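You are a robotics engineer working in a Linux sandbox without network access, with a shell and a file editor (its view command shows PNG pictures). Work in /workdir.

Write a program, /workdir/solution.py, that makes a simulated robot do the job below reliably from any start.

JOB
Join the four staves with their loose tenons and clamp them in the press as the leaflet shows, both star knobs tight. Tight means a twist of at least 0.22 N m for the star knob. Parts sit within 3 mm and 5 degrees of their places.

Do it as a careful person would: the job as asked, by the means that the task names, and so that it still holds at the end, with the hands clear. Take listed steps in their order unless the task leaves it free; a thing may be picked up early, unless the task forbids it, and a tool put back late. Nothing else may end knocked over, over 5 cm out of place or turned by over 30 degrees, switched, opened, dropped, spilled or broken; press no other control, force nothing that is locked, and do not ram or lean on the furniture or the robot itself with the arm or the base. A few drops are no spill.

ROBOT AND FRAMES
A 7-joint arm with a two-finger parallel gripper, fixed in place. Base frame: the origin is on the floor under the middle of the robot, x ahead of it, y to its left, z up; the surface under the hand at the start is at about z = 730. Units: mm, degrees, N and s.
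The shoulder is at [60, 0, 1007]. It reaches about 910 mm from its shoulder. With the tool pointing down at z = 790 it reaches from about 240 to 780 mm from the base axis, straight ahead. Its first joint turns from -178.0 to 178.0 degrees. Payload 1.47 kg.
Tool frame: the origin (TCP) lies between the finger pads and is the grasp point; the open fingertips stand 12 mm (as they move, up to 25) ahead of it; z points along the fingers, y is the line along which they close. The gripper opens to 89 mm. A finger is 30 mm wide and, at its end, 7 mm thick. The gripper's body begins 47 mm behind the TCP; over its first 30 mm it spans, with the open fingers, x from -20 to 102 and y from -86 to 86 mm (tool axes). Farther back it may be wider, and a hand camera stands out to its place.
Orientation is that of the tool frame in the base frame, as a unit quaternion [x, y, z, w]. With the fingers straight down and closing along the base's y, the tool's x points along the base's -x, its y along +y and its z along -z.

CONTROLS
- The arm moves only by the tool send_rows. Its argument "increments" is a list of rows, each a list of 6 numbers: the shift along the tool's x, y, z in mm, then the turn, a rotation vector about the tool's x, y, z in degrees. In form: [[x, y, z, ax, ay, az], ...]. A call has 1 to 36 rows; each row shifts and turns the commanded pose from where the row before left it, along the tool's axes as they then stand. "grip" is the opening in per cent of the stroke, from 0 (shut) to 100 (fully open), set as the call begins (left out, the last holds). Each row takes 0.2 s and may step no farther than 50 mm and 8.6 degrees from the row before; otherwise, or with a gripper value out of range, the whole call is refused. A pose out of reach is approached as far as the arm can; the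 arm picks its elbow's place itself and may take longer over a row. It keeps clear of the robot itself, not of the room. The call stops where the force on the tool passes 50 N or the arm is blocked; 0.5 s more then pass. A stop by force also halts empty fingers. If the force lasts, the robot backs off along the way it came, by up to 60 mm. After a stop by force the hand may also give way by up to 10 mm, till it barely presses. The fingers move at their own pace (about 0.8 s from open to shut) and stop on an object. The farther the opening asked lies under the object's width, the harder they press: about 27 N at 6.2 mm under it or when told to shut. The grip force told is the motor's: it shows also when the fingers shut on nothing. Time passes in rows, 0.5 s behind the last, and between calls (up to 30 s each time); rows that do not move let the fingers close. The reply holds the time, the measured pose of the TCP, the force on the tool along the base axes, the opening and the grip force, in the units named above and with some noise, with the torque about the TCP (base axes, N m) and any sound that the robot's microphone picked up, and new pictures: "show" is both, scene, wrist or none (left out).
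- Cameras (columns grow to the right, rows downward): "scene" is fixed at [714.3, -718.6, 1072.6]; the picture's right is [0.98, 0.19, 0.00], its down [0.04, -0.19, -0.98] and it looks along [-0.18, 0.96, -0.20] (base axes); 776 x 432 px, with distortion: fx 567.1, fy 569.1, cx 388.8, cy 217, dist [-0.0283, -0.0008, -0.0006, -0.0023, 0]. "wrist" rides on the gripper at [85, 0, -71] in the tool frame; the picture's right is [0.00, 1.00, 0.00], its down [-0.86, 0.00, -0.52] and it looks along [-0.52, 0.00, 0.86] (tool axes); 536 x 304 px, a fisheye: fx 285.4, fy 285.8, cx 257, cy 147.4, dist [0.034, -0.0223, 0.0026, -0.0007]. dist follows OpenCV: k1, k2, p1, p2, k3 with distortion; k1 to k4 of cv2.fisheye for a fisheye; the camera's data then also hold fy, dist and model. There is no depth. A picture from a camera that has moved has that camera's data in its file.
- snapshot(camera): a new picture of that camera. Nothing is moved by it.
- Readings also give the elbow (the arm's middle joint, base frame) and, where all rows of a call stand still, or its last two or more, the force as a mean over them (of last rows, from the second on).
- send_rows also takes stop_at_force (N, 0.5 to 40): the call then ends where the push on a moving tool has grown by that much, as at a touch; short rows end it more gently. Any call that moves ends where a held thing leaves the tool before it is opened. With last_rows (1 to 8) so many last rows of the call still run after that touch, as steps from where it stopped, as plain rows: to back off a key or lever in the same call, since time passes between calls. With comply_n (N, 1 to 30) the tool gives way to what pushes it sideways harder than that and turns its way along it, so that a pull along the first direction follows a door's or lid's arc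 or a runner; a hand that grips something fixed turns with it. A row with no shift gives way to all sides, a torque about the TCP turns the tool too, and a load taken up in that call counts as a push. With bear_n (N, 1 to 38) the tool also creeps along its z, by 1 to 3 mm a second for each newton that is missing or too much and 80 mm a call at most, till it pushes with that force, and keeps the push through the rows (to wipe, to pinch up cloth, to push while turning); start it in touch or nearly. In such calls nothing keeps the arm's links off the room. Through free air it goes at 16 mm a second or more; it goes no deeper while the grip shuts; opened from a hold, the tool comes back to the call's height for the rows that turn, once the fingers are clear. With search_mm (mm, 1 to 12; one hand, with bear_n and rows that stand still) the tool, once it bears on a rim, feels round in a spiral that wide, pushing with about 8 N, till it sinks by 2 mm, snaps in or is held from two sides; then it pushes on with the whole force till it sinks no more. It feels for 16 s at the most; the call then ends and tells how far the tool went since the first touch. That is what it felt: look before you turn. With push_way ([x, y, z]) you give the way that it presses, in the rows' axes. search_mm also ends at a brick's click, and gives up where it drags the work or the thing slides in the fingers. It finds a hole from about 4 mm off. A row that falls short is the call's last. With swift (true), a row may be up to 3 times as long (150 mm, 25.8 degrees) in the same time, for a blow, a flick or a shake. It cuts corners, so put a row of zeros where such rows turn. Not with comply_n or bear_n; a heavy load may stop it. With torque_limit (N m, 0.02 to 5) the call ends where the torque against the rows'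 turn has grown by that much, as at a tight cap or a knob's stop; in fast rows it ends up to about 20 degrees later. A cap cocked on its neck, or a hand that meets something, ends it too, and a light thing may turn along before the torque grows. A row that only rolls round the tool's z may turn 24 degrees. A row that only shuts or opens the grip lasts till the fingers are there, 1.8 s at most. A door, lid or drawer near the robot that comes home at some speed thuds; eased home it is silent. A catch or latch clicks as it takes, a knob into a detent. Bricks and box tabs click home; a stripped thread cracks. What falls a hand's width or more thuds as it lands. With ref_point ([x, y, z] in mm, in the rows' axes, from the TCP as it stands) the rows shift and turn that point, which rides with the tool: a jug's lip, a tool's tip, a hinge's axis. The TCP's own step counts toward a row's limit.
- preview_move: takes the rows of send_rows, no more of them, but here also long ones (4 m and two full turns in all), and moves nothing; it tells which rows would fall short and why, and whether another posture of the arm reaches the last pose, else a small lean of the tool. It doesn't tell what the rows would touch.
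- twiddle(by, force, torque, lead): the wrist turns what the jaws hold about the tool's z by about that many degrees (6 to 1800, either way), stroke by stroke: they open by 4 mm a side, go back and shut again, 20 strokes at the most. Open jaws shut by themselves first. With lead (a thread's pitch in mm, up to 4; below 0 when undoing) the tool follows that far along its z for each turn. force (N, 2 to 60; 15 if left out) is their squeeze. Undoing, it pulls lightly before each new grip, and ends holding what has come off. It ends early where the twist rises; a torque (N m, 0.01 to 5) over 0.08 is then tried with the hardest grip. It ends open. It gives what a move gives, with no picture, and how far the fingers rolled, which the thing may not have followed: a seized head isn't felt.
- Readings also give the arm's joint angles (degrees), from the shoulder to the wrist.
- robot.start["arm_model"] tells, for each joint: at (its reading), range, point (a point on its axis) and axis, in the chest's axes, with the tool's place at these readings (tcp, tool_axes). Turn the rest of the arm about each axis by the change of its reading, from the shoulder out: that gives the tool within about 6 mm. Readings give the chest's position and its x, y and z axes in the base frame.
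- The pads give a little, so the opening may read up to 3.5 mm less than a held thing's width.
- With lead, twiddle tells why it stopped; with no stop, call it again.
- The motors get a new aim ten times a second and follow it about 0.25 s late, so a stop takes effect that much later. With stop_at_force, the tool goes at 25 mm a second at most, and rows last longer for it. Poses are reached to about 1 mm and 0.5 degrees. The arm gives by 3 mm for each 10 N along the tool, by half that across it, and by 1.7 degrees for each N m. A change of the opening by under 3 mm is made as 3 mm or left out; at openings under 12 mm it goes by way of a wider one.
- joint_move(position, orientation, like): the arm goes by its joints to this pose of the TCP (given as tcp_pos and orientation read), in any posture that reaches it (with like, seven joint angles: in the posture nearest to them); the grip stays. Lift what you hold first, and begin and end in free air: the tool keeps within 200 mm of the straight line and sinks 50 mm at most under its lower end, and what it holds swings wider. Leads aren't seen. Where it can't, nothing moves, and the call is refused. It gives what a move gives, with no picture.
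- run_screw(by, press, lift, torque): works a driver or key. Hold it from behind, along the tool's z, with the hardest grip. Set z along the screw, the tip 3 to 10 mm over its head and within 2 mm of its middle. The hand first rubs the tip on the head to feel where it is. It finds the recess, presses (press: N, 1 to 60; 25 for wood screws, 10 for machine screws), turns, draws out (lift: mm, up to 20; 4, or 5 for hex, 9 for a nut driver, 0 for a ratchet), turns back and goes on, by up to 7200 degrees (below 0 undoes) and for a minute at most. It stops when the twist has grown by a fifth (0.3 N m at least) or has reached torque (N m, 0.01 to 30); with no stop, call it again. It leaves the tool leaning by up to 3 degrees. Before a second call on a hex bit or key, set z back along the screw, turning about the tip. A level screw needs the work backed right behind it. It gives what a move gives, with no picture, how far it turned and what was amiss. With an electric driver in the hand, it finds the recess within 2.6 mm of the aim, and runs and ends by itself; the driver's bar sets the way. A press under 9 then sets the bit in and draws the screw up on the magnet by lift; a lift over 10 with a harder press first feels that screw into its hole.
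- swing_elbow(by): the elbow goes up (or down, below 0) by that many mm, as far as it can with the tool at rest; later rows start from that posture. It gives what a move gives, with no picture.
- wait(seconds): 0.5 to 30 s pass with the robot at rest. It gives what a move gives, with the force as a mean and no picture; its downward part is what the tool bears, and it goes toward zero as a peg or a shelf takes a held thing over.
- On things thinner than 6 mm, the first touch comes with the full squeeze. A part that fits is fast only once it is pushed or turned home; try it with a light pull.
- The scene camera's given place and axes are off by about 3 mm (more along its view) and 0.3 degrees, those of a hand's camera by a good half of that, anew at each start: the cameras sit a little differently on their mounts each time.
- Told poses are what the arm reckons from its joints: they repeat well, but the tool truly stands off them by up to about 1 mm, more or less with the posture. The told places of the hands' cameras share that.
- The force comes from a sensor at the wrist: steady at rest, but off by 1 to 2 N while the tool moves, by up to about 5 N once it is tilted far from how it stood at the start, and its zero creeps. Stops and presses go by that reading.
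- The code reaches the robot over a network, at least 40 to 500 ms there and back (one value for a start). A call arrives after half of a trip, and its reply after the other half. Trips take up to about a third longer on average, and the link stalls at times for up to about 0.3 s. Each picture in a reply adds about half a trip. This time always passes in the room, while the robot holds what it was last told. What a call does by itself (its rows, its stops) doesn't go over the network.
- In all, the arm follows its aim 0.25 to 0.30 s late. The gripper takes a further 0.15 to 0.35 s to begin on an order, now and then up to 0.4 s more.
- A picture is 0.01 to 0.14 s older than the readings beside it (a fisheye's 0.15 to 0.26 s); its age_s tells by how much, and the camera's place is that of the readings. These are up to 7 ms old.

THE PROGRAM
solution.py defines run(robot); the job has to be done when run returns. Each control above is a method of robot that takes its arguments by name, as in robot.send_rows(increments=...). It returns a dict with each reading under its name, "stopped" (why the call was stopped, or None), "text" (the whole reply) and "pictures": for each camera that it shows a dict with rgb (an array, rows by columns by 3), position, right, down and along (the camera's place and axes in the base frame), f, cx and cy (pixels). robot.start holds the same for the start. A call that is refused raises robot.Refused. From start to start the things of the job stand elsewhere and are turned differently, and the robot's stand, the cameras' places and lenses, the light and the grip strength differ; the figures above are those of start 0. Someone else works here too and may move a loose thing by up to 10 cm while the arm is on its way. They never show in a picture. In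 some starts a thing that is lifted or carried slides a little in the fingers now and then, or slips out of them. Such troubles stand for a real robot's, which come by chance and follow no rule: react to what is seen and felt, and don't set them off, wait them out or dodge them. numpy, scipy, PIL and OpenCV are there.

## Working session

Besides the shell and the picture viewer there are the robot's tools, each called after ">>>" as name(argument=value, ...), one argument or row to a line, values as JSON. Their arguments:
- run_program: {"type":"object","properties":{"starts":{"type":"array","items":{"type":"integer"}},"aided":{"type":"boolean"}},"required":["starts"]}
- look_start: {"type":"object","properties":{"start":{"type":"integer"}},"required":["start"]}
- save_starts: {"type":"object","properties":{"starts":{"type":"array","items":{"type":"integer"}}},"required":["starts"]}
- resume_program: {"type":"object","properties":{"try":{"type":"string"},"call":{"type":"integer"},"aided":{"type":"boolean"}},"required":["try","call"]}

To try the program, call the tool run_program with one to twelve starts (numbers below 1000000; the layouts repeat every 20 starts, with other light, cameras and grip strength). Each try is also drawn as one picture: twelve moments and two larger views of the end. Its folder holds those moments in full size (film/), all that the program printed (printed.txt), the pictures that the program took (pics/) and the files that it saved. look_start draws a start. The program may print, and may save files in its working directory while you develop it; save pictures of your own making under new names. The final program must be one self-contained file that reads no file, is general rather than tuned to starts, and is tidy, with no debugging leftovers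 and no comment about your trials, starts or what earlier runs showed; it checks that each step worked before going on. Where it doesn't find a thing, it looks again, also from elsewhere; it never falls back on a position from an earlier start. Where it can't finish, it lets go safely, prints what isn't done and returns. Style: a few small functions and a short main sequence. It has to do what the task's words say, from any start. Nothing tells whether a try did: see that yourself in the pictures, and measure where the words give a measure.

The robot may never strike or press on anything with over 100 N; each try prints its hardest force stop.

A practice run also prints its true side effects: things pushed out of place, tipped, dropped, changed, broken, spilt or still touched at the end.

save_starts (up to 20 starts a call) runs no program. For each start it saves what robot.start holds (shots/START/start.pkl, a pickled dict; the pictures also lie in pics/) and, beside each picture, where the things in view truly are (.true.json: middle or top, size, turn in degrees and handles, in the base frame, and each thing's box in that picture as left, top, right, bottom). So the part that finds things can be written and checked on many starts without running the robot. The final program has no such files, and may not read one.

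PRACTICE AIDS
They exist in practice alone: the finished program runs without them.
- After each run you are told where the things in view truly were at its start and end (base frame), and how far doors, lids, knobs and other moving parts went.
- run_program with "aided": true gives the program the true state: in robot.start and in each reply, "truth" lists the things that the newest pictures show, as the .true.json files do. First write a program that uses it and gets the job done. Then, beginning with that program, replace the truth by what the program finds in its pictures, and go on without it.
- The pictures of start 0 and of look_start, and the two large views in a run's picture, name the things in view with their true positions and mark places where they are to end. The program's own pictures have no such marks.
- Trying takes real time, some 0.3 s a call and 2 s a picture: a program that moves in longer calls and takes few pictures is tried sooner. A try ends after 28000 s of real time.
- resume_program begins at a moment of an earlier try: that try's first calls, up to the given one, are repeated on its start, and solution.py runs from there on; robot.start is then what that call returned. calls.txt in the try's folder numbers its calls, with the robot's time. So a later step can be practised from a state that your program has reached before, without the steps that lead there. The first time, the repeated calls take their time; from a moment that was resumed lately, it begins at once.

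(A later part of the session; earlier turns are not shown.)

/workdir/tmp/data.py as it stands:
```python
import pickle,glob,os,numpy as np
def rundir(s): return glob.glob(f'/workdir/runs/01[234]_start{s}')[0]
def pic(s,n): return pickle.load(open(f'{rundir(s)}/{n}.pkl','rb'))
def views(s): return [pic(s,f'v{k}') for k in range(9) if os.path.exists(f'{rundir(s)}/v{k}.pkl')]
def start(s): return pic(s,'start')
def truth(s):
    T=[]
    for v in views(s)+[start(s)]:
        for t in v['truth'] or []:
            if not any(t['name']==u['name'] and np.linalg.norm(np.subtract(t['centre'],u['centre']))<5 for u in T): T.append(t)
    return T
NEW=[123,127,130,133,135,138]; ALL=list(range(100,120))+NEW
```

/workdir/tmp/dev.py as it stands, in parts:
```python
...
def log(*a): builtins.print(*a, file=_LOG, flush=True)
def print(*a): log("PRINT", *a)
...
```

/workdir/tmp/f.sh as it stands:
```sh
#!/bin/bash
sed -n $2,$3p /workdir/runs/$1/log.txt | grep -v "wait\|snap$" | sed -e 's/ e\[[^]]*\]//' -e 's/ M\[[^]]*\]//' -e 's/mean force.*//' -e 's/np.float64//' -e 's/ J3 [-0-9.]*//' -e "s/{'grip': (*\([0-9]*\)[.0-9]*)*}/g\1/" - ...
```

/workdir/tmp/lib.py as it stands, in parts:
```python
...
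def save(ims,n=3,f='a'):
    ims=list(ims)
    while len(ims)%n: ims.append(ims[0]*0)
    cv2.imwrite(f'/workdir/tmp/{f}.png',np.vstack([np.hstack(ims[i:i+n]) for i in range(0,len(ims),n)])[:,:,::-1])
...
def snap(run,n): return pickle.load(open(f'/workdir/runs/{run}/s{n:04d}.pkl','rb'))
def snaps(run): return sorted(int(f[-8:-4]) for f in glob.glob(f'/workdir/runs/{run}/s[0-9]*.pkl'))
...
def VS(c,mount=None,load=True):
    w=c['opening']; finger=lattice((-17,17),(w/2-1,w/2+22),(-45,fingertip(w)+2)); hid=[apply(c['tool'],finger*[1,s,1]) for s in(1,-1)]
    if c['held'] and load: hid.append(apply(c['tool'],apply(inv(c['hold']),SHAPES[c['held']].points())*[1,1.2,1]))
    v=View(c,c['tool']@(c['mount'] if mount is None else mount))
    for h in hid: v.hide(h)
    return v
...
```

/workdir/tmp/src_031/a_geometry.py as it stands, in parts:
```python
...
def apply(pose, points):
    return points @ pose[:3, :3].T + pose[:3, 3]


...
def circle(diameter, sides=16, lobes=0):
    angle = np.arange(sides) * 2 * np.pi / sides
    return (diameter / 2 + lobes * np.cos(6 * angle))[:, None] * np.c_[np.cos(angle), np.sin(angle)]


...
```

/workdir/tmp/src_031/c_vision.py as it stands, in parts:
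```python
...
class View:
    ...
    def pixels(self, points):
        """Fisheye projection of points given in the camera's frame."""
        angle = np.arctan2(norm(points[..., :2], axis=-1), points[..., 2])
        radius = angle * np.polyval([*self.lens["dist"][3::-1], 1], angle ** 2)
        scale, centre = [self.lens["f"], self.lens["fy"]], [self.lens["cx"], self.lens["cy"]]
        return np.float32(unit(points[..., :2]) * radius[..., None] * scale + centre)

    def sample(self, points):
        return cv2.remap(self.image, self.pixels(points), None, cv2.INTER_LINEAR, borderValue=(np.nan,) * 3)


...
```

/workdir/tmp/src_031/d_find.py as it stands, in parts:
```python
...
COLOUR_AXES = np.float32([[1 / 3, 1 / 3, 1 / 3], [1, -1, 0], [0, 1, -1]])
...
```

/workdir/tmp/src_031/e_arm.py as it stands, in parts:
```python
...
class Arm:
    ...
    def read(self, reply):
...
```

>>> run_program(
  starts=[472,473,474,475,476,477,478,479,480,481,482,483],
  aided=true,
)

```text
start 472: the program ran to its end; ended at 1706 s after 1046 calls; force stops 0; side effects: none; picture: runs/031_start472/film.png
truly, at the start (base frame, mm): walnut stave middle [490.0, 195.0, 761.0], turned -90.0 degrees; loose tenon middle [516.0, -355.0, 760.0], turned -90.0 degrees; loose tenon middle [516.0, -405.0, 760.0], turned -90.0 degrees; maple stave middle [328.0, 178.0, 757.0], turned -64.0 degrees; loose tenon middle [516.0, -455.0, 760.0], turned -90.0 degrees; loose tenon middle [564.0, -355.0, 760.0], turned -90.0 degrees; cherry stave middle [579.0, 267.0, 758.0], turned 88.0 degrees; loose tenon middle [564.0, -405.0, 760.0], turned -90.0 degrees; loose tenon middle [564.0, -455.0, 760.0], turned -90.0 degrees; beech stave middle [415.0, 195.0, 759.0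], turned -90.0 degrees; clamp bar middle [350.0, -110.0, 751.0], turned -90.0 degrees; nylon spacer middle [572.0, -515.0, 745.0], turned 41.0 degrees; nylon spacer middle [690.0, -325.0, 735.0], turned 26.0 degrees; star knob middle [292.0, -247.0, 752.0], turned 45.0 degrees; star knob middle [452.0, -399.0, 752.0], turned -46.0 degrees; striped board leaflet middle [747.0, 109.0, 863.0], turned -90.0 degrees
truly, at the end (base frame, mm): walnut stave middle [504.0, -109.0, 791.0], turned -90.0 degrees; maple stave middle [505.0, -109.0, 829.0], turned -90.0 degrees; cherry stave middle [504.0, -109.0, 864.0], turned 90.0 degrees; beech stave middle [505.0, -109.0, 901.0], turned -90.0 degrees; clamp bar middle [504.0, -109.0, 931.0], turned -90.0 degrees; nylon spacer middle [504.0, -247.0, 947.0], turned -3.0 degrees; nylon spacer middle [504.0, 28.0, 947.0], turned -39.0 degrees; star knob middle [504.0, 29.0, 963.0], turned 174.0 degrees; star knob middle [504.0, -247.0, 963.0], turned -30.0 degrees; panel press middle [504.0, -109.0, 854.0], turned -90.0 degrees; tenon block middle [540.0, -405.0, 749.0], turned -90.0 degrees; striped board parts board middle [455.0, -110.0, 735.0], turned -90.0 degrees

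start 473: the program ran to its end; ended at 1594 s after 761 calls; force stops 0; side effects: none; picture: runs/031_start473/film.png
truly, at the start (base frame, mm): walnut stave middle [173.0, 590.0, 761.0], turned -45.0 degrees; loose tenon middle [581.0, 220.0, 760.0], turned -45.0 degrees; loose tenon middle [616.0, 185.0, 760.0], turned -45.0 degrees; maple stave middle [19.0, 477.0, 757.0], turned 141.0 degrees; loose tenon middle [651.0, 149.0, 760.0], turned -45.0 degrees; loose tenon middle [614.0, 254.0, 760.0], turned -45.0 degrees; cherry stave middle [226.0, 643.0, 758.0], turned -45.0 degrees; loose tenon middle [650.0, 218.0, 760.0], turned -45.0 degrees; loose tenon middle [685.0, 183.0, 760.0], turned -45.0 degrees; beech stave middle [120.0, 537.0, 759.0], turned -45.0 degrees; clamp bar middle [290.0, 276.0, 751.0], turned -45.0 degrees; nylon spacer middle [435.0, 148.0, 745.0], turned 180.0 degrees; nylon spacer middle [687.0, 86.0, 745.0], turned 24.0 degrees; star knob middle [244.0, 213.0, 744.0], turned -45.0 degrees; star knob middle [552.0, 24.0, 752.0], turned -131.0 degrees; panel press middle [400.0, 385.0, 854.0], turned -45.0 degrees
truly, at the end (base frame, mm): walnut stave middle [399.0, 385.0, 791.0], turned -45.0 degrees; maple stave middle [399.0, 385.0, 829.0], turned 135.0 degrees; cherry stave middle [398.0, 385.0, 864.0], turned -45.0 degrees; beech stave middle [397.0, 385.0, 901.0], turned -45.0 degrees; clamp bar middle [399.0, 385.0, 931.0], turned -45.0 degrees; nylon spacer middle [302.0, 482.0, 947.0], turned 113.0 degrees; nylon spacer middle [496.0, 287.0, 947.0], turned -29.0 degrees; star knob middle [302.0, 483.0, 963.0], turned 102.0 degrees; star knob middle [497.0, 287.0, 963.0], turned 72.0 degrees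; panel press middle [399.0, 385.0, 854.0], turned -45.0 degrees; tenon block middle [633.0, 202.0, 749.0], turned -45.0 degrees; striped board parts board middle [364.0, 350.0, 735.0], turned -45.0 degrees

start 474: the program ran to its end; ended at 1549 s after 817 calls; force stops 0; side effects: none; picture: runs/031_start474/film.png
truly, at the start (base frame, mm): walnut stave middle [490.0, 295.0, 761.0], turned -90.0 degrees; loose tenon middle [516.0, -255.0, 760.0], turned -90.0 degrees; loose tenon middle [516.0, -305.0, 760.0], turned -90.0 degrees; maple stave middle [340.0, 295.0, 757.0], turned -90.0 degrees; loose tenon middle [516.0, -355.0, 760.0], turned -90.0 degrees; loose tenon middle [564.0, -255.0, 760.0], turned -90.0 degrees; cherry stave middle [547.0, 310.0, 758.0], turned 78.0 degrees; loose tenon middle [564.0, -305.0, 760.0], turned -90.0 degrees; loose tenon middle [564.0, -355.0, 760.0], turned -90.0 degrees; beech stave middle [413.0, 348.0, 759.0], turned -89.0 degrees; clamp bar middle [365.0, -35.0, 751.0], turned -91.0 degrees; nylon spacer middle [273.0, 30.0, 735.0], turned -132.0 degrees; nylon spacer middle [548.0, -422.0, 745.0], turned -2.0 degrees; star knob middle [436.0, -338.0, 752.0], turned -28.0 degrees; star knob middle [388.0, -232.0, 752.0], turned 97.0 degrees; striped board leaflet middle [734.0, 281.0, 863.0], turned -90.0 degrees
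truly, at the end (base frame, mm): walnut stave middle [505.0, -10.0, 791.0], turned -90.0 degrees; maple stave middle [504.0, -9.0, 829.0], turned -90.0 degrees; cherry stave middle [504.0, -10.0, 864.0], turned -90.0 degrees; beech stave middle [504.0, -10.0, 901.0], turned -90.0 degrees; clamp bar middle [504.0, -11.0, 931.0], turned -90.0 degrees; nylon spacer middle [504.0, 127.0, 947.0], turned 126.0 degrees; nylon spacer middle [504.0, -148.0, 947.0], turned -50.0 degrees; star knob middle [505.0, -148.0, 963.0], turned 152.0 degrees; star knob middle [505.0, 128.0, 963.0], turned -131.0 degrees; panel press middle [505.0, -10.0, 854.0], turned -90.0 degrees; tenon block middle [540.0, -316.0, 749.0], turned -90.0 degrees; striped board parts board middle [455.0, -10.0, 735.0], turned -90.0 degrees

start 475: the program ran to its end; ended at 1553 s after 741 calls; force stops 0; side effects: none; picture: runs/031_start475/film.png
truly, at the start (base frame, mm): walnut stave middle [244.0, 590.0, 761.0], turned -45.0 degrees; loose tenon middle [651.0, 220.0, 760.0], turned -45.0 degrees; loose tenon middle [687.0, 185.0, 760.0], turned -45.0 degrees; maple stave middle [76.0, 519.0, 757.0], turned -71.0 degrees; loose tenon middle [722.0, 149.0, 760.0], turned -45.0 degrees; loose tenon middle [685.0, 254.0, 760.0], turned -45.0 degrees; cherry stave middle [259.0, 709.0, 758.0], turned 141.0 degrees; loose tenon middle [721.0, 218.0, 760.0], turned -45.0 degrees; loose tenon middle [756.0, 183.0, 760.0], turned -45.0 degrees; beech stave middle [208.0, 570.0, 759.0], turned -49.0 degrees; clamp bar middle [375.0, 267.0, 751.0], turned -52.0 degrees; nylon spacer middle [783.0, 111.0, 745.0], turned -92.0 degrees; nylon spacer middle [573.0, -41.0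, 735.0], turned 152.0 degrees; star knob middle [845.0, 194.0, 744.0], turned 130.0 degrees; star knob middle [546.0, 59.0, 752.0], turned 23.0 degrees; panel press middle [470.0, 385.0, 854.0], turned -45.0 degrees
truly, at the end (base frame, mm): walnut stave middle [470.0, 384.0, 791.0], turned -45.0 degrees; maple stave middle [470.0, 384.0, 829.0], turned 135.0 degrees; cherry stave middle [471.0, 384.0, 864.0], turned 135.0 degrees; beech stave middle [471.0, 384.0, 901.0], turned 135.0 degrees; clamp bar middle [470.0, 384.0, 931.0], turned 135.0 degrees; nylon spacer middle [373.0, 482.0, 947.0], turned -145.0 degrees; nylon spacer middle [568.0, 286.0, 947.0], turned 109.0 degrees; star knob middle [373.0, 483.0, 963.0], turned 110.0 degrees; star knob middle [567.0, 286.0, 963.0], turned -115.0 degrees; panel press middle [470.0, 385.0, 854.0], turned -45.0 degrees; tenon block middle [704.0, 202.0, 749.0], turned -45.0 degrees; striped board parts board middle [435.0, 350.0, 735.0], turned -45.0 degrees

start 476: the program ran to its end; ended at 2053 s after 1166 calls; force stops 0; side effects: none; picture: runs/031_start476/film.png
truly, at the start (base frame, mm): walnut stave middle [209.0, 555.0, 761.0], turned -45.0 degrees; loose tenon middle [616.0, 185.0, 760.0], turned -45.0 degrees; loose tenon middle [651.0, 149.0, 760.0], turned -45.0 degrees; maple stave middle [103.0, 449.0, 757.0], turned -45.0 degrees; loose tenon middle [687.0, 114.0, 760.0], turned -45.0 degrees; loose tenon middle [650.0, 218.0, 760.0], turned -45.0 degrees; cherry stave middle [83.0, 556.0, 758.0], turned -29.0 degrees; loose tenon middle [685.0, 183.0, 760.0], turned -45.0 degrees; loose tenon middle [721.0, 148.0, 760.0], turned -45.0 degrees; beech stave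 middle [101.0, 383.0, 759.0], turned 126.0 degrees; clamp bar middle [325.0, 240.0, 751.0], turned -45.0 degrees; nylon spacer middle [645.0, -16.0, 745.0], turned -16.0 degrees; nylon spacer middle [345.0, 139.0, 745.0], turned -116.0 degrees; star knob middle [588.0, -94.0, 752.0], turned -170.0 degrees; star knob middle [698.0, 20.0, 752.0], turned -64.0 degrees; striped board parts board middle [400.0, 315.0, 735.0], turned -45.0 degrees
truly, at the end (base frame, mm): walnut stave middle [434.0, 349.0, 791.0], turned -45.0 degrees; maple stave middle [434.0, 349.0, 829.0], turned -45.0 degrees; cherry stave middle [434.0, 349.0, 864.0], turned -45.0 degrees; beech stave middle [434.0, 349.0, 901.0], turned -45.0 degrees; clamp bar middle [433.0, 350.0, 931.0], turned -45.0 degrees; nylon spacer middle [531.0, 251.0, 947.0], turned -58.0 degrees; nylon spacer middle [337.0, 447.0, 947.0], turned 172.0 degrees; star knob middle [531.0, 252.0, 963.0], turned 82.0 degrees; star knob middle [337.0, 448.0, 963.0], turned 97.0 degrees; panel press middle [434.0, 350.0, 854.0], turned -45.0 degrees; tenon block middle [668.0, 166.0, 749.0], turned -45.0 degrees; striped board parts board middle [399.0, 315.0, 735.0], turned -45.0 degrees

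start 477: the program ran to its end; ended at 1338 s after 712 calls; force stops 0; side effects: none; picture: runs/031_start477/film.png
truly, at the start (base frame, mm): walnut stave middle [209.0, 555.0, 761.0], turned -45.0 degrees; loose tenon middle [616.0, 185.0, 760.0], turned -45.0 degrees; loose tenon middle [651.0, 149.0, 760.0], turned -45.0 degrees; maple stave middle [103.0, 449.0, 757.0], turned -45.0 degrees; loose tenon middle [687.0, 114.0, 760.0], turned -45.0 degrees; loose tenon middle [650.0, 218.0, 760.0], turned -45.0 degrees; cherry stave middle [262.0, 608.0, 758.0], turned -45.0 degrees; loose tenon middle [685.0, 183.0, 760.0], turned -45.0 degrees; loose tenon middle [721.0, 148.0, 760.0], turned -45.0 degrees; beech stave middle [174.0, 461.0, 759.0], turned 132.0 degrees; clamp bar middle [340.0, 224.0, 751.0], turned -29.0 degrees; nylon spacer middle [601.0, 250.0, 745.0], turned 65.0 degrees; nylon spacer middle [644.0, -16.0, 745.0], turned -42.0 degrees; star knob middle [486.0, 93.0, 752.0], turned 35.0 degrees; star knob middle [703.0, 41.0, 752.0], turned 140.0 degrees
truly, at the end (base frame, mm): walnut stave middle [434.0, 350.0, 791.0], turned -45.0 degrees; maple stave middle [434.0, 349.0, 829.0], turned -45.0 degrees; cherry stave middle [434.0, 349.0, 864.0], turned -45.0 degrees; beech stave middle [434.0, 348.0, 901.0], turned -45.0 degrees; clamp bar middle [435.0, 349.0, 931.0], turned -45.0 degrees; nylon spacer middle [337.0, 447.0, 947.0], turned -6.0 degrees; nylon spacer middle [531.0, 251.0, 947.0], turned -90.0 degrees; star knob middle [338.0, 448.0, 963.0], turned 154.0 degrees; star knob middle [532.0, 252.0, 963.0], turned 12.0 degrees; panel press middle [435.0, 350.0, 854.0], turned -45.0 degrees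; tenon block middle [668.0, 166.0, 749.0], turned -45.0 degrees; striped board parts board middle [400.0, 315.0, 735.0], turned -45.0 degrees

start 478: the program ran to its end; ended at 1587 s after 877 calls; force stops 0; side effects: none; picture: runs/031_start478/film.png
truly, at the start (base frame, mm): walnut stave middle [244.0, 520.0, 761.0], turned -45.0 degrees; loose tenon middle [651.0, 149.0, 760.0], turned -45.0 degrees; loose tenon middle [687.0, 114.0, 760.0], turned -45.0 degrees; maple stave middle [138.0, 414.0, 757.0], turned -45.0 degrees; loose tenon middle [722.0, 78.0, 760.0], turned -45.0 degrees; loose tenon middle [685.0, 183.0, 760.0], turned -45.0 degrees; cherry stave middle [307.0, 607.0, 758.0], turned 132.0 degrees; loose tenon middle [721.0, 148.0, 760.0], turned -45.0 degrees; loose tenon middle [756.0, 112.0, 760.0], turned -45.0 degrees; beech stave middle [191.0, 467.0, 759.0], turned -45.0 degrees; clamp bar middle [361.0, 205.0, 751.0], turned -45.0 degrees; nylon spacer middle [507.0, -42.0, 741.0], turned -44.0 degrees; nylon spacer middle [814.0, 87.0, 745.0], turned -14.0 degrees; star knob middle [327.0, 158.0, 752.0], turned -104.0 degrees; star knob middle [655.0, 1.0, 752.0], turned -98.0 degrees; striped board parts board middle [435.0, 279.0, 735.0], turned -45.0 degrees
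truly, at the end (base frame, mm): walnut stave middle [470.0, 314.0, 791.0], turned -45.0 degrees; maple stave middle [470.0, 314.0, 829.0], turned -45.0 degrees; cherry stave middle [470.0, 313.0, 864.0], turned -45.0 degrees; beech stave middle [469.0, 314.0, 901.0], turned -46.0 degrees; clamp bar middle [469.0, 314.0, 931.0], turned -45.0 degrees; nylon spacer middle [372.0, 412.0, 947.0], turned 23.0 degrees; nylon spacer middle [566.0, 216.0, 947.0], turned -73.0 degrees; star knob middle [373.0, 412.0, 963.0], turned -23.0 degrees; star knob middle [567.0, 216.0, 963.0], turned 156.0 degrees; panel press middle [470.0, 314.0, 854.0], turned -45.0 degrees; striped board parts board middle [435.0, 279.0, 735.0], turned -45.0 degrees; tenon block middle [714.0, 89.0, 749.0], turned 2.0 degrees

start 479: the program ran to its end; ended at 1474 s after 765 calls; force stops 0; side effects: none; picture: runs/031_start479/film.png
truly, at the start (base frame, mm): walnut stave middle [315.0, 520.0, 761.0], turned -45.0 degrees; loose tenon middle [722.0, 149.0, 760.0], turned -45.0 degrees; loose tenon middle [757.0, 114.0, 760.0], turned -45.0 degrees; maple stave middle [144.0, 450.0, 757.0], turned 113.0 degrees; loose tenon middle [793.0, 78.0, 760.0], turned -45.0 degrees; loose tenon middle [756.0, 183.0, 760.0], turned -45.0 degrees; cherry stave middle [318.0, 591.0, 758.0], turned 125.0 degrees; loose tenon middle [791.0, 148.0, 760.0], turned -45.0 degrees; loose tenon middle [827.0, 112.0, 760.0], turned -45.0 degrees; beech stave middle [262.0, 467.0, 759.0], turned -45.0 degrees; clamp bar middle [431.0, 205.0, 751.0], turned -45.0 degrees; nylon spacer middle [894.0, 210.0, 735.0], turned 10.0 degrees; nylon spacer middle [651.0, -123.0, 735.0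], turned -175.0 degrees; star knob middle [657.0, 56.0, 752.0], turned 81.0 degrees; star knob middle [774.0, -58.0, 752.0], turned 163.0 degrees
truly, at the end (base frame, mm): walnut stave middle [540.0, 314.0, 791.0], turned -45.0 degrees; maple stave middle [540.0, 314.0, 829.0], turned -45.0 degrees; cherry stave middle [539.0, 314.0, 864.0], turned -45.0 degrees; beech stave middle [539.0, 314.0, 901.0], turned -45.0 degrees; clamp bar middle [540.0, 313.0, 931.0], turned -45.0 degrees; nylon spacer middle [443.0, 412.0, 947.0], turned -170.0 degrees; nylon spacer middle [638.0, 216.0, 947.0], turned 153.0 degrees; star knob middle [443.0, 412.0, 963.0], turned -142.0 degrees; star knob middle [638.0, 217.0, 963.0], turned 13.0 degrees; panel press middle [541.0, 314.0, 854.0], turned -45.0 degrees; tenon block middle [774.0, 131.0, 749.0], turned -45.0 degrees; striped board parts board middle [505.0, 279.0, 735.0], turned -45.0 degrees

start 480: the program ran to its end; ended at 1373 s after 729 calls; force stops 0; side effects: none; picture: runs/031_start480/film.png
truly, at the start (base frame, mm): walnut stave middle [271.0, 561.0, 761.0], turned 146.0 degrees; loose tenon middle [687.0, 114.0, 760.0], turned -45.0 degrees; loose tenon middle [722.0, 78.0, 760.0], turned -45.0 degrees; maple stave middle [97.0, 400.0, 757.0], turned -45.0 degrees; loose tenon middle [757.0, 43.0, 760.0], turned -45.0 degrees; loose tenon middle [721.0, 148.0, 760.0], turned -45.0 degrees; cherry stave middle [300.0, 619.0, 758.0], turned 138.0 degrees; loose tenon middle [756.0, 112.0, 760.0], turned -45.0 degrees; loose tenon middle [791.0, 77.0, 760.0], turned -45.0 degrees; beech stave middle [226.0, 441.0, 759.0], turned -54.0 degrees; clamp bar middle [396.0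, 170.0, 751.0], turned -45.0 degrees; nylon spacer middle [390.0, 103.0, 745.0], turned 164.0 degrees; nylon spacer middle [659.0, -1.0, 745.0], turned -55.0 degrees; star knob middle [593.0, 77.0, 752.0], turned -168.0 degrees; star knob middle [899.0, 182.0, 741.0], turned 128.0 degrees; panel press middle [506.0, 279.0, 854.0], turned -45.0 degrees
truly, at the end (base frame, mm): walnut stave middle [505.0, 279.0, 791.0], turned 135.0 degrees; maple stave middle [505.0, 278.0, 829.0], turned -45.0 degrees; cherry stave middle [505.0, 278.0, 864.0], turned 135.0 degrees; beech stave middle [505.0, 278.0, 901.0], turned 135.0 degrees; clamp bar middle [505.0, 278.0, 931.0], turned -45.0 degrees; nylon spacer middle [408.0, 377.0, 947.0], turned 101.0 degrees; nylon spacer middle [602.0, 180.0, 947.0], turned -101.0 degrees; star knob middle [603.0, 181.0, 963.0], turned 104.0 degrees; star knob middle [408.0, 377.0, 963.0], turned 163.0 degrees; panel press middle [505.0, 279.0, 854.0], turned -45.0 degrees; tenon block middle [739.0, 95.0, 749.0], turned -45.0 degrees; striped board parts board middle [470.0, 244.0, 735.0], turned -45.0 degrees

start 481: the program ran to its end; ended at 1981 s after 1243 calls; force stops 0; side effects: none; picture: runs/031_start481/film.png
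truly, at the start (base frame, mm): walnut stave middle [467.0, 426.0, 761.0], turned -93.0 degrees; loose tenon middle [466.0, -205.0, 760.0], turned -90.0 degrees; loose tenon middle [466.0, -255.0, 760.0], turned -90.0 degrees; maple stave middle [224.0, 341.0, 747.0], turned 90.0 degrees; loose tenon middle [466.0, -305.0, 760.0], turned -90.0 degrees; loose tenon middle [514.0, -205.0, 760.0], turned -90.0 degrees; cherry stave middle [545.0, 409.0, 758.0], turned 97.0 degrees; loose tenon middle [514.0, -255.0, 760.0], turned -90.0 degrees; loose tenon middle [514.0, -305.0, 760.0], turned -90.0 degrees; beech stave middle [354.0, 442.0, 759.0], turned 135.0 degrees; clamp bar middle [291.0, 121.0, 751.0], turned 90.0 degrees; nylon spacer middle [304.0, -147.0, 745.0], turned 39.0 degrees; nylon spacer middle [662.0, -67.0, 735.0], turned 155.0 degrees; star knob middle [563.0, -371.0, 752.0], turned -100.0 degrees; star knob middle [318.0, -243.0, 752.0], turned 26.0 degrees; panel press middle [455.0, 40.0, 854.0], turned -90.0 degrees
truly, at the end (base frame, mm): walnut stave middle [454.0, 40.0, 791.0], turned 89.0 degrees; maple stave middle [454.0, 39.0, 829.0], turned 90.0 degrees; cherry stave middle [454.0, 39.0, 864.0], turned 90.0 degrees; beech stave middle [455.0, 39.0, 901.0], turned 90.0 degrees; clamp bar middle [453.0, 39.0, 931.0], turned 89.0 degrees; nylon spacer middle [452.0, -99.0, 947.0], turned -23.0 degrees; nylon spacer middle [456.0, 178.0, 947.0], turned 98.0 degrees; star knob middle [452.0, -99.0, 963.0], turned 104.0 degrees; star knob middle [456.0, 177.0, 963.0], turned 174.0 degrees; panel press middle [454.0, 39.0, 854.0], turned -91.0 degrees; tenon block middle [490.0, -255.0, 749.0], turned -90.0 degrees; striped board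 parts board middle [405.0, 40.0, 735.0], turned -90.0 degrees

start 482: the program ran to its end; ended at 1312 s after 730 calls; force stops 0; side effects: none; picture: runs/031_start482/film.png
truly, at the start (base frame, mm): walnut stave middle [244.0, 520.0, 761.0], turned -45.0 degrees; loose tenon middle [651.0, 149.0, 760.0], turned -45.0 degrees; loose tenon middle [687.0, 114.0, 760.0], turned -45.0 degrees; maple stave middle [97.0, 409.0, 757.0], turned -27.0 degrees; loose tenon middle [722.0, 78.0, 760.0], turned -45.0 degrees; loose tenon middle [685.0, 183.0, 760.0], turned -45.0 degrees; cherry stave middle [297.0, 573.0, 758.0], turned -45.0 degrees; loose tenon middle [721.0, 148.0, 760.0], turned -45.0 degrees; loose tenon middle [756.0, 112.0, 760.0], turned -45.0 degrees; beech stave middle [169.0, 510.0, 759.0], turned 127.0 degrees; clamp bar middle [361.0, 205.0, 751.0], turned -45.0 degrees; nylon spacer middle [629.0, 315.0, 745.0], turned -167.0 degrees; nylon spacer middle [688.0, -4.0, 745.0], turned -45.0 degrees; star knob middle [800.0, 48.0, 752.0], turned -103.0 degrees; star knob middle [631.0, -116.0, 752.0], turned 83.0 degrees; striped board parts board middle [435.0, 279.0, 735.0], turned -45.0 degrees
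truly, at the end (base frame, mm): walnut stave middle [470.0, 314.0, 791.0], turned -45.0 degrees; maple stave middle [470.0, 313.0, 829.0], turned -45.0 degrees; cherry stave middle [469.0, 313.0, 864.0], turned -45.0 degrees; beech stave middle [469.0, 313.0, 901.0], turned -45.0 degrees; clamp bar middle [469.0, 314.0, 931.0], turned -45.0 degrees; nylon spacer middle [372.0, 411.0, 947.0], turned 120.0 degrees; nylon spacer middle [566.0, 216.0, 947.0], turned -90.0 degrees; star knob middle [372.0, 412.0, 963.0], turned 32.0 degrees; star knob middle [567.0, 217.0, 964.0], turned -12.0 degrees; panel press middle [470.0, 314.0, 854.0], turned -45.0 degrees; tenon block middle [704.0, 131.0, 749.0], turned -45.0 degrees; striped board parts board middle [435.0, 279.0, 735.0], turned -45.0 degrees

start 483: the program ran to its end; ended at 2231 s after 1353 calls; force stops 0; side effects: none; picture: runs/031_start483/film.png
truly, at the start (base frame, mm): walnut stave middle [456.0, 529.0, 761.0], turned 90.0 degrees; loose tenon middle [516.0, -55.0, 760.0], turned -90.0 degrees; loose tenon middle [516.0, -105.0, 760.0], turned -90.0 degrees; maple stave middle [480.0, 387.0, 757.0], turned 1.0 degrees; loose tenon middle [516.0, -155.0, 760.0], turned -90.0 degrees; loose tenon middle [564.0, -55.0, 760.0], turned -90.0 degrees; cherry stave middle [560.0, 531.0, 758.0], turned 101.0 degrees; loose tenon middle [564.0, -105.0, 760.0], turned -90.0 degrees; loose tenon middle [564.0, -155.0, 760.0], turned -90.0 degrees; beech stave middle [304.0, 488.0, 759.0], turned 88.0 degrees; clamp bar middle [350.0, 190.0, 751.0], turned -90.0 degrees; nylon spacer middle [277.0, -3.0, 735.0], turned -45.0 degrees; nylon spacer middle [788.0, -37.0, 735.0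], turned -16.0 degrees; star knob middle [445.0, -20.0, 752.0], turned 3.0 degrees; star knob middle [277.0, 89.0, 744.0], turned -140.0 degrees; panel press middle [505.0, 190.0, 854.0], turned -90.0 degrees
truly, at the end (base frame, mm): walnut stave middle [505.0, 190.0, 791.0], turned 90.0 degrees; maple stave middle [505.0, 190.0, 829.0], turned -90.0 degrees; cherry stave middle [504.0, 190.0, 864.0], turned 90.0 degrees; beech stave middle [504.0, 191.0, 901.0], turned -89.0 degrees; clamp bar middle [350.0, 190.0, 751.0], turned -90.0 degrees; nylon spacer middle [277.0, -3.0, 735.0], turned -45.0 degrees; nylon spacer middle [788.0, -37.0, 735.0], turned -16.0 degrees; star knob middle [445.0, -20.0, 752.0], turned 3.0 degrees; star knob middle [277.0, 89.0, 744.0], turned -140.0 degrees; striped board leaflet middle [739.0, 451.0, 863.0], turned -91.0 degrees; panel press middle [505.0, 190.0, 854.0], turned -90.0 degrees; striped board parts board middle [455.0, 190.0, 735.0], turned -90.0 degrees
```

```bash
cd /workdir; for d in runs/031_*; do echo "== $d"; grep "^PRINT" $d/log.txt | cut -c7- | uniq -c | head -14; done
```

```text
== runs/031_start472
      1 the knob found no way in
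== runs/031_start473
== runs/031_start474
      1 the tenon slipped out of the fingers
      1 the knob found no way in
== runs/031_start475
== runs/031_start476
      1 the walnut slipped out of the fingers
      1 the hand was held up on its way
      1 the maple slipped out of the fingers
      1 the fingers did not close on the knob properly
== runs/031_start477
      1 the fingers did not close on the spacer properly
== runs/031_start478
      1 the tenon slipped out of the fingers
      1 the fingers did not close on the tenon properly
      1 the spacer slipped out of the fingers
== runs/031_start479
== runs/031_start480
      1 the fingers were held up over the bar
== runs/031_start481
      1 a knob is not down and tight
== runs/031_start482
      1 the tenon slipped out of the fingers
== runs/031_start483
      8 the hand cannot get at the spacer
      1 not done: draw_near
      1 not done: assemble bar
      2 not done: assemble spacer
      2 not done: assemble knob
      1 not done: run_down knob
      4 not done: tighten knob
```

```bash
cd /workdir; cat > tmp/kn.py <<'E'
import re,os,sys
for run in sorted(os.listdir('/workdir/runs')):
    if run[:3] not in sys.argv[1:]: continue
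    L=open(f'/workdir/runs/{run}/log.txt').read().split('\n'); out=[]; cur=None; ff=set()
    for l in L:
        if l.startswith('==== tighten'): cur=[]; out.append(cur)
        m=re.search(r'M\[.*?, .*?, (.*?)\] op(\S+)',l)
        if m and '/' in m[2]: ff.add(m[2].split('/')[1])
        if cur is not None and m:
            if 'torque' in l.split('J7')[-1]: cur.append('T'+m[1])
            elif re.match(r'\s+\d+ send2  t',l) and cur and float(m[2].split('/')[0])<45: cur.append(m[1])
    print(run[-3:],sorted(ff),' | '.join(' '.join(c[-7:]) for c in out))
E
python tmp/kn.py 031
```

```text
472 ['25', '26', '27', '28'] 0.13 0.13 T-0.15 0.11 0.15 0.18 0.52 | T0.03 0.58 | T-0.05 0.65 | T0.26 0.71
473 ['25', '26', '27'] 0.24 0.28 0.27 0.35 0.28 T0.26 0.74 | T0.27 0.76 | T0.24 0.67 | T0.23 0.7
474 ['27', '28'] 0.29 0.31 T-0.15 0.11 0.18 0.19 0.49 | T-0.09 0.55 | T0.21 0.91 | T0.19 0.76
475 ['27', '28'] 0.25 0.26 0.25 0.25 0.23 T-0.11 0.67 | T-0.1 0.42 0.84 | T0.16 0.24 0.93 | T-0.26 0.28 0.86
476 ['23', '27', '28'] 0.15 -0.03 -0.02 T-0.1 0.11 0.19 0.48 | T-0.07 0.47 0.71 | T0.36 0.87 | T0.16 0.71
477 ['20', '27', '28', '29'] 0.36 0.37 0.34 0.35 0.33 0.35 0.54 | T0.2 0.94 | T0.25 0.58 | T0.26 0.43 1.11
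478 ['22', '23', '24'] 0.25 0.25 0.32 0.27 0.27 0.32 0.68 | T-0.13 0.34 0.5 | T0.24 0.62 | T0.19 0.59
479 ['27', '28', '29'] -0.07 -0.1 0.13 0.18 T-0.08 0.21 0.48 | T-0.07 0.7 | T0.41 0.68 | T0.13 0.91
480 ['27', '28', '29'] 0.34 0.35 0.29 0.33 0.31 0.39 0.88 | T0.41 1.06 | T0.08 0.68 | T0.26 0.45 0.96
481 ['27', '28'] 0.18 0.11 0.08 0.03 T-0.13 0.37 0.96 | T-0.19 0.13 0.87 | T0.09 0.47 | T-0.12 0.21 0.93
482 ['27', '28'] 0.3 0.34 0.29 T-0.13 0.16 0.22 0.47 | T-0.11 0.14 0.83 | T-0.05 0.58 | T0.21 0.6
483 ['27', '28'] 
```

```bash
cd /workdir; grep -h -o "heard: .*" runs/031_*/log.txt | sort | uniq -c; grep -n "draw_near" runs/031_start483/log.txt | head -2; n=$(grep -n "==== draw_near" runs/031_start483/log.txt | head -1 | cut -d: -f1); tmp/f.sh 031_start483 $n $((n+40)) 170 | head -40; grep "^find" runs/031_start483/log.txt | head -14 | cut -c1-150
```

```text
      2 heard: thud
      1 heard: thud stopped in row 6: the held thing left the tool; the commanded pose is now the measured one
      1 heard: thud stopped in row 7: the held thing left the tool; the commanded pose is now the measured one
      1 heard: thud stopped in row 8: the held thing left the tool; the commanded pose is now the measured one
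      1 heard: thud stopped in row 9: the held thing left the tool; the commanded pose is now the measured one
788:==== draw_near () @call 636
1594:PRINT not done: draw_near
==== draw_near () @call 636
> locate spacer @call 636
 637 join [552.1 361 1053.6] F[-1.6 -0.7 -0.3] op32.5 J7 -102 
 640 join [595.3 293.1 1054.6] F[-1.3 -0.9 0.5] op32.5 J7 -102.6 
find: spacer met 0.36 [1074.5 641. 739.8] y32.3 t0 T[788 -37 735] y-16 t0 d(local)[-604.3 -420.2 0.2]
 643 join [564.9 342.8 1054.5] F[-1.7 -0.4 0.3] op32.5 J7 -101.9 
 646 join [601.1 281.4 1054.1] F[-1.3 -0.6 -0.2] op32.5 J7 -102.5 
find: spacer met 0.49 [1048.1 624. 741.8] y90.1 t90 T[788 -37 735] y-16 t0 d(local)[6.8 -68.3 -702.1]
 649 join [556.4 258.5 1053.8] F[-1.3 -0.6 0.6] op32.5 J7 -105.9 
 652 join [614.9 74.9 1054.6] F[-0.9 -0.3 0.4] op32.5 J7 -106 
 655 join [606.6 -119.8 1054.2] F[-1 -0.6 0.7] op32.5 J7 -105.5 
 658 join [531.6 -300.4 1054.6] F[-1.3 -0.5 0.8] op32.5 J7 -105.6 
 661 join [400 -444.2 1053.4] F[-1.5 -0.9 0.4] op32.5 J7 -106.1 
 664 join [228.1 -533.7 1054.1] F[-1.2 -0.5 0.6] op32.5 J7 -106.2 
 667 join [37 -559.1 1054] F[-1.2 0.2 0.8] op32.5 J7 -106.1 
 670 join [438.8 412 1054.8] F[-1.3 -0.3 0.1] op32.5 J7 -105.6 
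 673 join [274.4 516.6 1054.7] F[-1.3 -0.6 0.1] op32.5 J7 -105.3 
find: press met 0.52 [502.5 192.4 782.1] y-89.8 t0.0 T- (3.0s)
find: press met 0.53 [502.6 191.6 782.1] y-89.7 t0.0 T[505.0, 190.0, 854.0] y-90.0 t0 d(local)[ 1.6  2.4 92.9] (4.7s)
find: press met 0.53 [502.5 190.9 782.1] y-89.7 t0.0 T- (11.6s)
find: press met 0.54 [502.9 191.5 782.1] y-89.7 t0.0 T[505.0, 190.0, 854.0] y-90.0 t0 d(local)[ 1.5  2.1 92.9] (5.4s)
find: press met 0.58 [502.6 191.  782.1] y-89.7 t0.0 T- (10.9s)
find: block met 0.80 [ 539.  -104.5  756.8] y-89.8 t0.0 T- (2.9s)
find: walnut met 0.70 [454.7 528.5 781.8] y-89.9 t0.0 T[456.0, 529.0, 761.0] y90.0 t0 d(local)[-0.5  1.3  0.2] (11.9s)
find: maple met 0.70 [479.1 387.1 773.8] y1.1 t0.0 T[480.0, 387.0, 757.0] y1.0 t0 d(local)[ 0.9 -0.2  0.2] (9.2s)
find: cherry met 0.68 [558.8 530.8 775.8] y-78.9 t0.0 T[560.0, 531.0, 758.0] y101.0 t0 d(local)[0.  1.2 0.2] (8.0s)
find: bar met 0.69 [349.1 189.8 761.8] y-89.9 t0.0 T[350.0, 190.0, 751.0] y-90.0 t0 d(local)[-0.2  0.9  0.2] (3.7s)
find: beech met 0.79 [303.3 487.4 777.8] y88.3 t0.0 T[304.0, 488.0, 759.0] y88.0 t0 d(local)[ 0.7 -0.7  0.2] (9.3s)
find: spacer met 0.63 [276.4  -3.2 739.8] y-1.4 t0.0 T[277.0, -3.0, 735.0] y-45.0 t0 d(local)[0.6 0.2 0.2] (4.4s)
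find: spacer met 0.30 [826.7 309.6 744.9] y-8.4 t41.8 T[788.0, -37.0, 735.0] y-16.0 t0 d(local)[  15.7 -348.5   11.1] (4.2s)
find: spacer met 0.36 [908.4 288.9 741.8] y106.9 t90.0 T[788.0, -37.0, 735.0] y-16.0 t0 d(local)[   6.8 -197.1  291.2] (6.3s)
```

View /workdir/runs/031_start483/film.png

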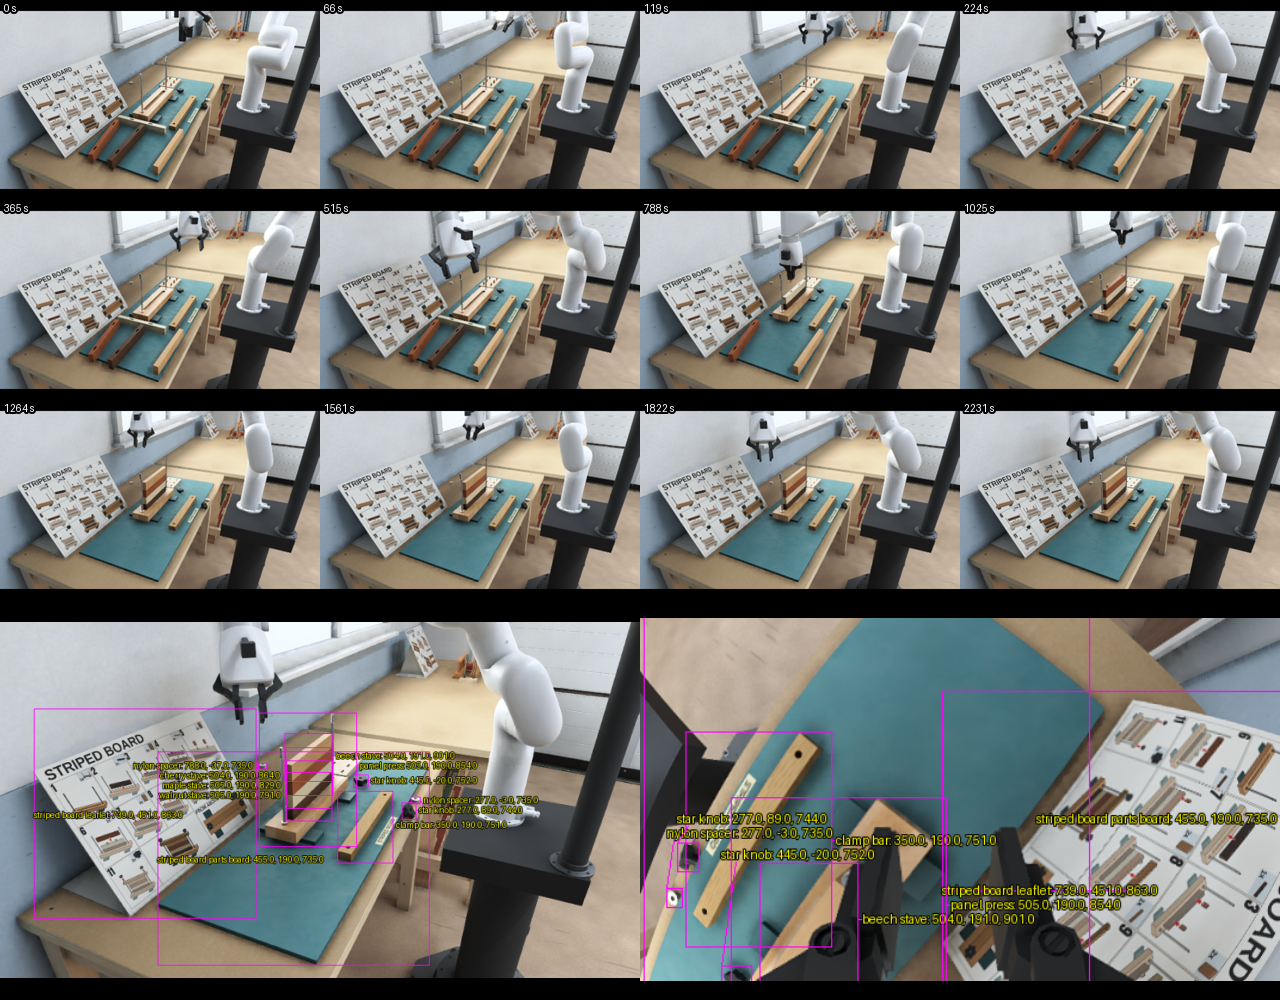

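```bash
cd /workdir/tmp; grep "^find: spacer" ../runs/031_start483/log.txt | head -12 | cut -c1-70; cat > r1.py <<'E'
from lib import *
run='031_start483'; P=np.array([788,-37,740.]); ims=[]; vs=[]
for n in snaps(run):
    if n>330: break
    c=snap(run,n); c['mount']=snap(run,snaps(run)[-1])['mount']; v=VS(c); p=apply(inv(v.camera),P); q=v.pixels(p)
    if 10<q[0]<526 and 10<q[1]<294 and p[2]>0 and not c['held']:
        print(n,q.round(),round(norm(p)),v.shows_mat,(np.log(v.sample(np.float32(apply(inv(v.camera),P+[[[8,0,0],[0,8,0],[25,0,-10]]]))))@COLOUR_AXES.T)[0].round(2).tolist())
        if len(ims)<6: im=c['rgb'].copy(); cv2.circle(im,tuple(int(x) for x in q),14,(255,0,0)); ims.append(im)
save(ims,2)
E
python r1.py | head -30
```

```text
find: spacer met 0.63 [276.4  -3.2 739.8] y-1.4 t0.0 T[277.0, -3.0, 73
find: spacer met 0.30 [826.7 309.6 744.9] y-8.4 t41.8 T[788.0, -37.0, 
find: spacer met 0.36 [908.4 288.9 741.8] y106.9 t90.0 T[788.0, -37.0,
find: spacer met 0.40 [796.9 695.7 741.8] y-167.8 t90.0 T[788.0, -37.0
find: spacer met 0.43 [834.8 535.6 741.8] y68.1 t90.0 T[788.0, -37.0, 
find: spacer met 0.29 [775.8 704.1 741.8] y132.3 t90.0 T[788.0, -37.0,
find: spacer met 0.54 [938.5 593.7 746.4] y-25.5 t47.3 T[788.0, -37.0,
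find: spacer met 0.36 [1074.5  641.   739.8] y32.3 t0.0 T[788.0, -37.0
find: spacer met 0.49 [1048.1  624.   741.8] y90.1 t90.0 T[788.0, -37.
find: spacer met 0.39 [767.8 680.  748. ] y74.2 t45.0 T[788.0, -37.0, 
find: spacer met 0.31 [734.5 686.4 741.8] y-165.3 t90.0 T[788.0, -37.0
find: spacer met 0.32 [870.9 714.1 744.8] y11.6 t48.6 T[788.0, -37.0, 
6 [402. 150.] 472 True [[0.4000000059604645, 0.36000001430511475, 0.03999999910593033], [0.44999998807907104, 0.36000001430511475, 0.029999999329447746], [-0.20000000298023224, 0.5299999713897705, 0.23999999463558197]]
39 [389. 273.] 519 True [[nan, nan, nan], [nan, nan, nan], [nan, nan, nan]]
42 [346. 278.] 490 True [[0.5199999809265137, 0.36000001430511475, 0.03999999910593033], [0.5299999713897705, 0.3499999940395355, 0.029999999329447746], [-0.029999999329447746, 0.5400000214576721, 0.25]]
45 [366. 121.] 446 True [[0.44999998807907104, 0.3700000047683716, 0.03999999910593033], [0.5, 0.36000001430511475, 0.029999999329447746], [-0.09000000357627869, 0.5299999713897705, 0.25]]
78 [389. 273.] 518 True [[nan, nan, nan], [nan, nan, nan], [nan, nan, nan]]
81 [430. 268.] 559 True [[nan, nan, nan], [nan, nan, nan], [nan, nan, nan]]
84 [449. 124.] 526 True [[0.23999999463558197, 0.3499999940395355, 0.03999999910593033], [0.33000001311302185, 0.3400000035762787, 0.019999999552965164], [-0.28999999165534973, 0.5, 0.20999999344348907]]
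114 [419. 278.] 550 True [[nan, nan, nan], [nan, nan, nan], [nan, nan, nan]]
117 [408. 184.] 564 True [[nan, nan, nan], [nan, nan, nan], [nan, nan, nan]]
120 [448. 254.] 469 True [[nan, nan, nan], [nan, nan, nan], [nan, nan, nan]]
124 [90. 12.] 545 True [[0.4300000071525574, 0.3400000035762787, 0.07000000029802322], [0.550000011920929, 0.3199999928474426, 0.03999999910593033], [-0.11999999731779099, 0.5, 0.25]]
143 [368. 150.] 446 True [[0.5099999904632568, 0.36000001430511475, 0.029999999329447746], [0.5199999809265137, 0.36000001430511475, 0.029999999329447746], [-0.09000000357627869, 0.5400000214576721, 0.25]]
185 [450. 168.] 530 True [[0.2800000011920929, 0.3499999940395355, 0.03999999910593033], [0.3499999940395355, 0.33000001311302185, 0.029999999329447746], [-0.28999999165534973, 0.49000000953674316, 0.2199999988079071]]
188 [424.  23.] 543 True [[0.09000000357627869, 0.3799999952316284, 0.03999999910593033], [0.17000000178813934, 0.36000001430511475, 0.019999999552965164], [-0.4300000071525574, 0.5199999809265137, 0.20000000298023224]]
221 [469. 224.] 586 True [[0.20999999344348907, 0.3499999940395355, 0.05000000074505806], [0.27000001072883606, 0.33000001311302185, 0.019999999552965164], [-0.25999999046325684, 0.44999998807907104, 0.15000000596046448]]
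224 [359. 236.] 467 True [[nan, nan, nan], [nan, nan, nan], [nan, nan, nan]]
227 [357.  73.] 453 True [[0.38999998569488525, 0.3499999940395355, 0.019999999552965164], [0.4300000071525574, 0.3400000035762787, 0.019999999552965164], [-0.18000000715255737, 0.5199999809265137, 0.23000000417232513]]
257 [470. 225.] 586 True [[0.1899999976158142, 0.36000001430511475, 0.03999999910593033], [0.2800000011920929, 0.33000001311302185, 0.019999999552965164], [-0.2199999988079071, 0.4399999976158142, 0.1599999964237213]]
260 [442. 229.] 544 True [[nan, nan, nan], [nan, nan, nan], [nan, nan, nan]]
263 [443.  82.] 530 True [[0.2199999988079071, 0.3499999940395355, 0.03999999910593033], [0.27000001072883606, 0.3400000035762787, 0.019999999552965164], [-0.3499999940395355, 0.47999998927116394, 0.20000000298023224]]
329 [450. 235.] 464 True [[0.36000001430511475, 0.3499999940395355, 0.05000000074505806], [0.4000000059604645, 0.33000001311302185, 0.03999999910593033], [-0.2199999988079071, 0.5, 0.23999999463558197]]
```

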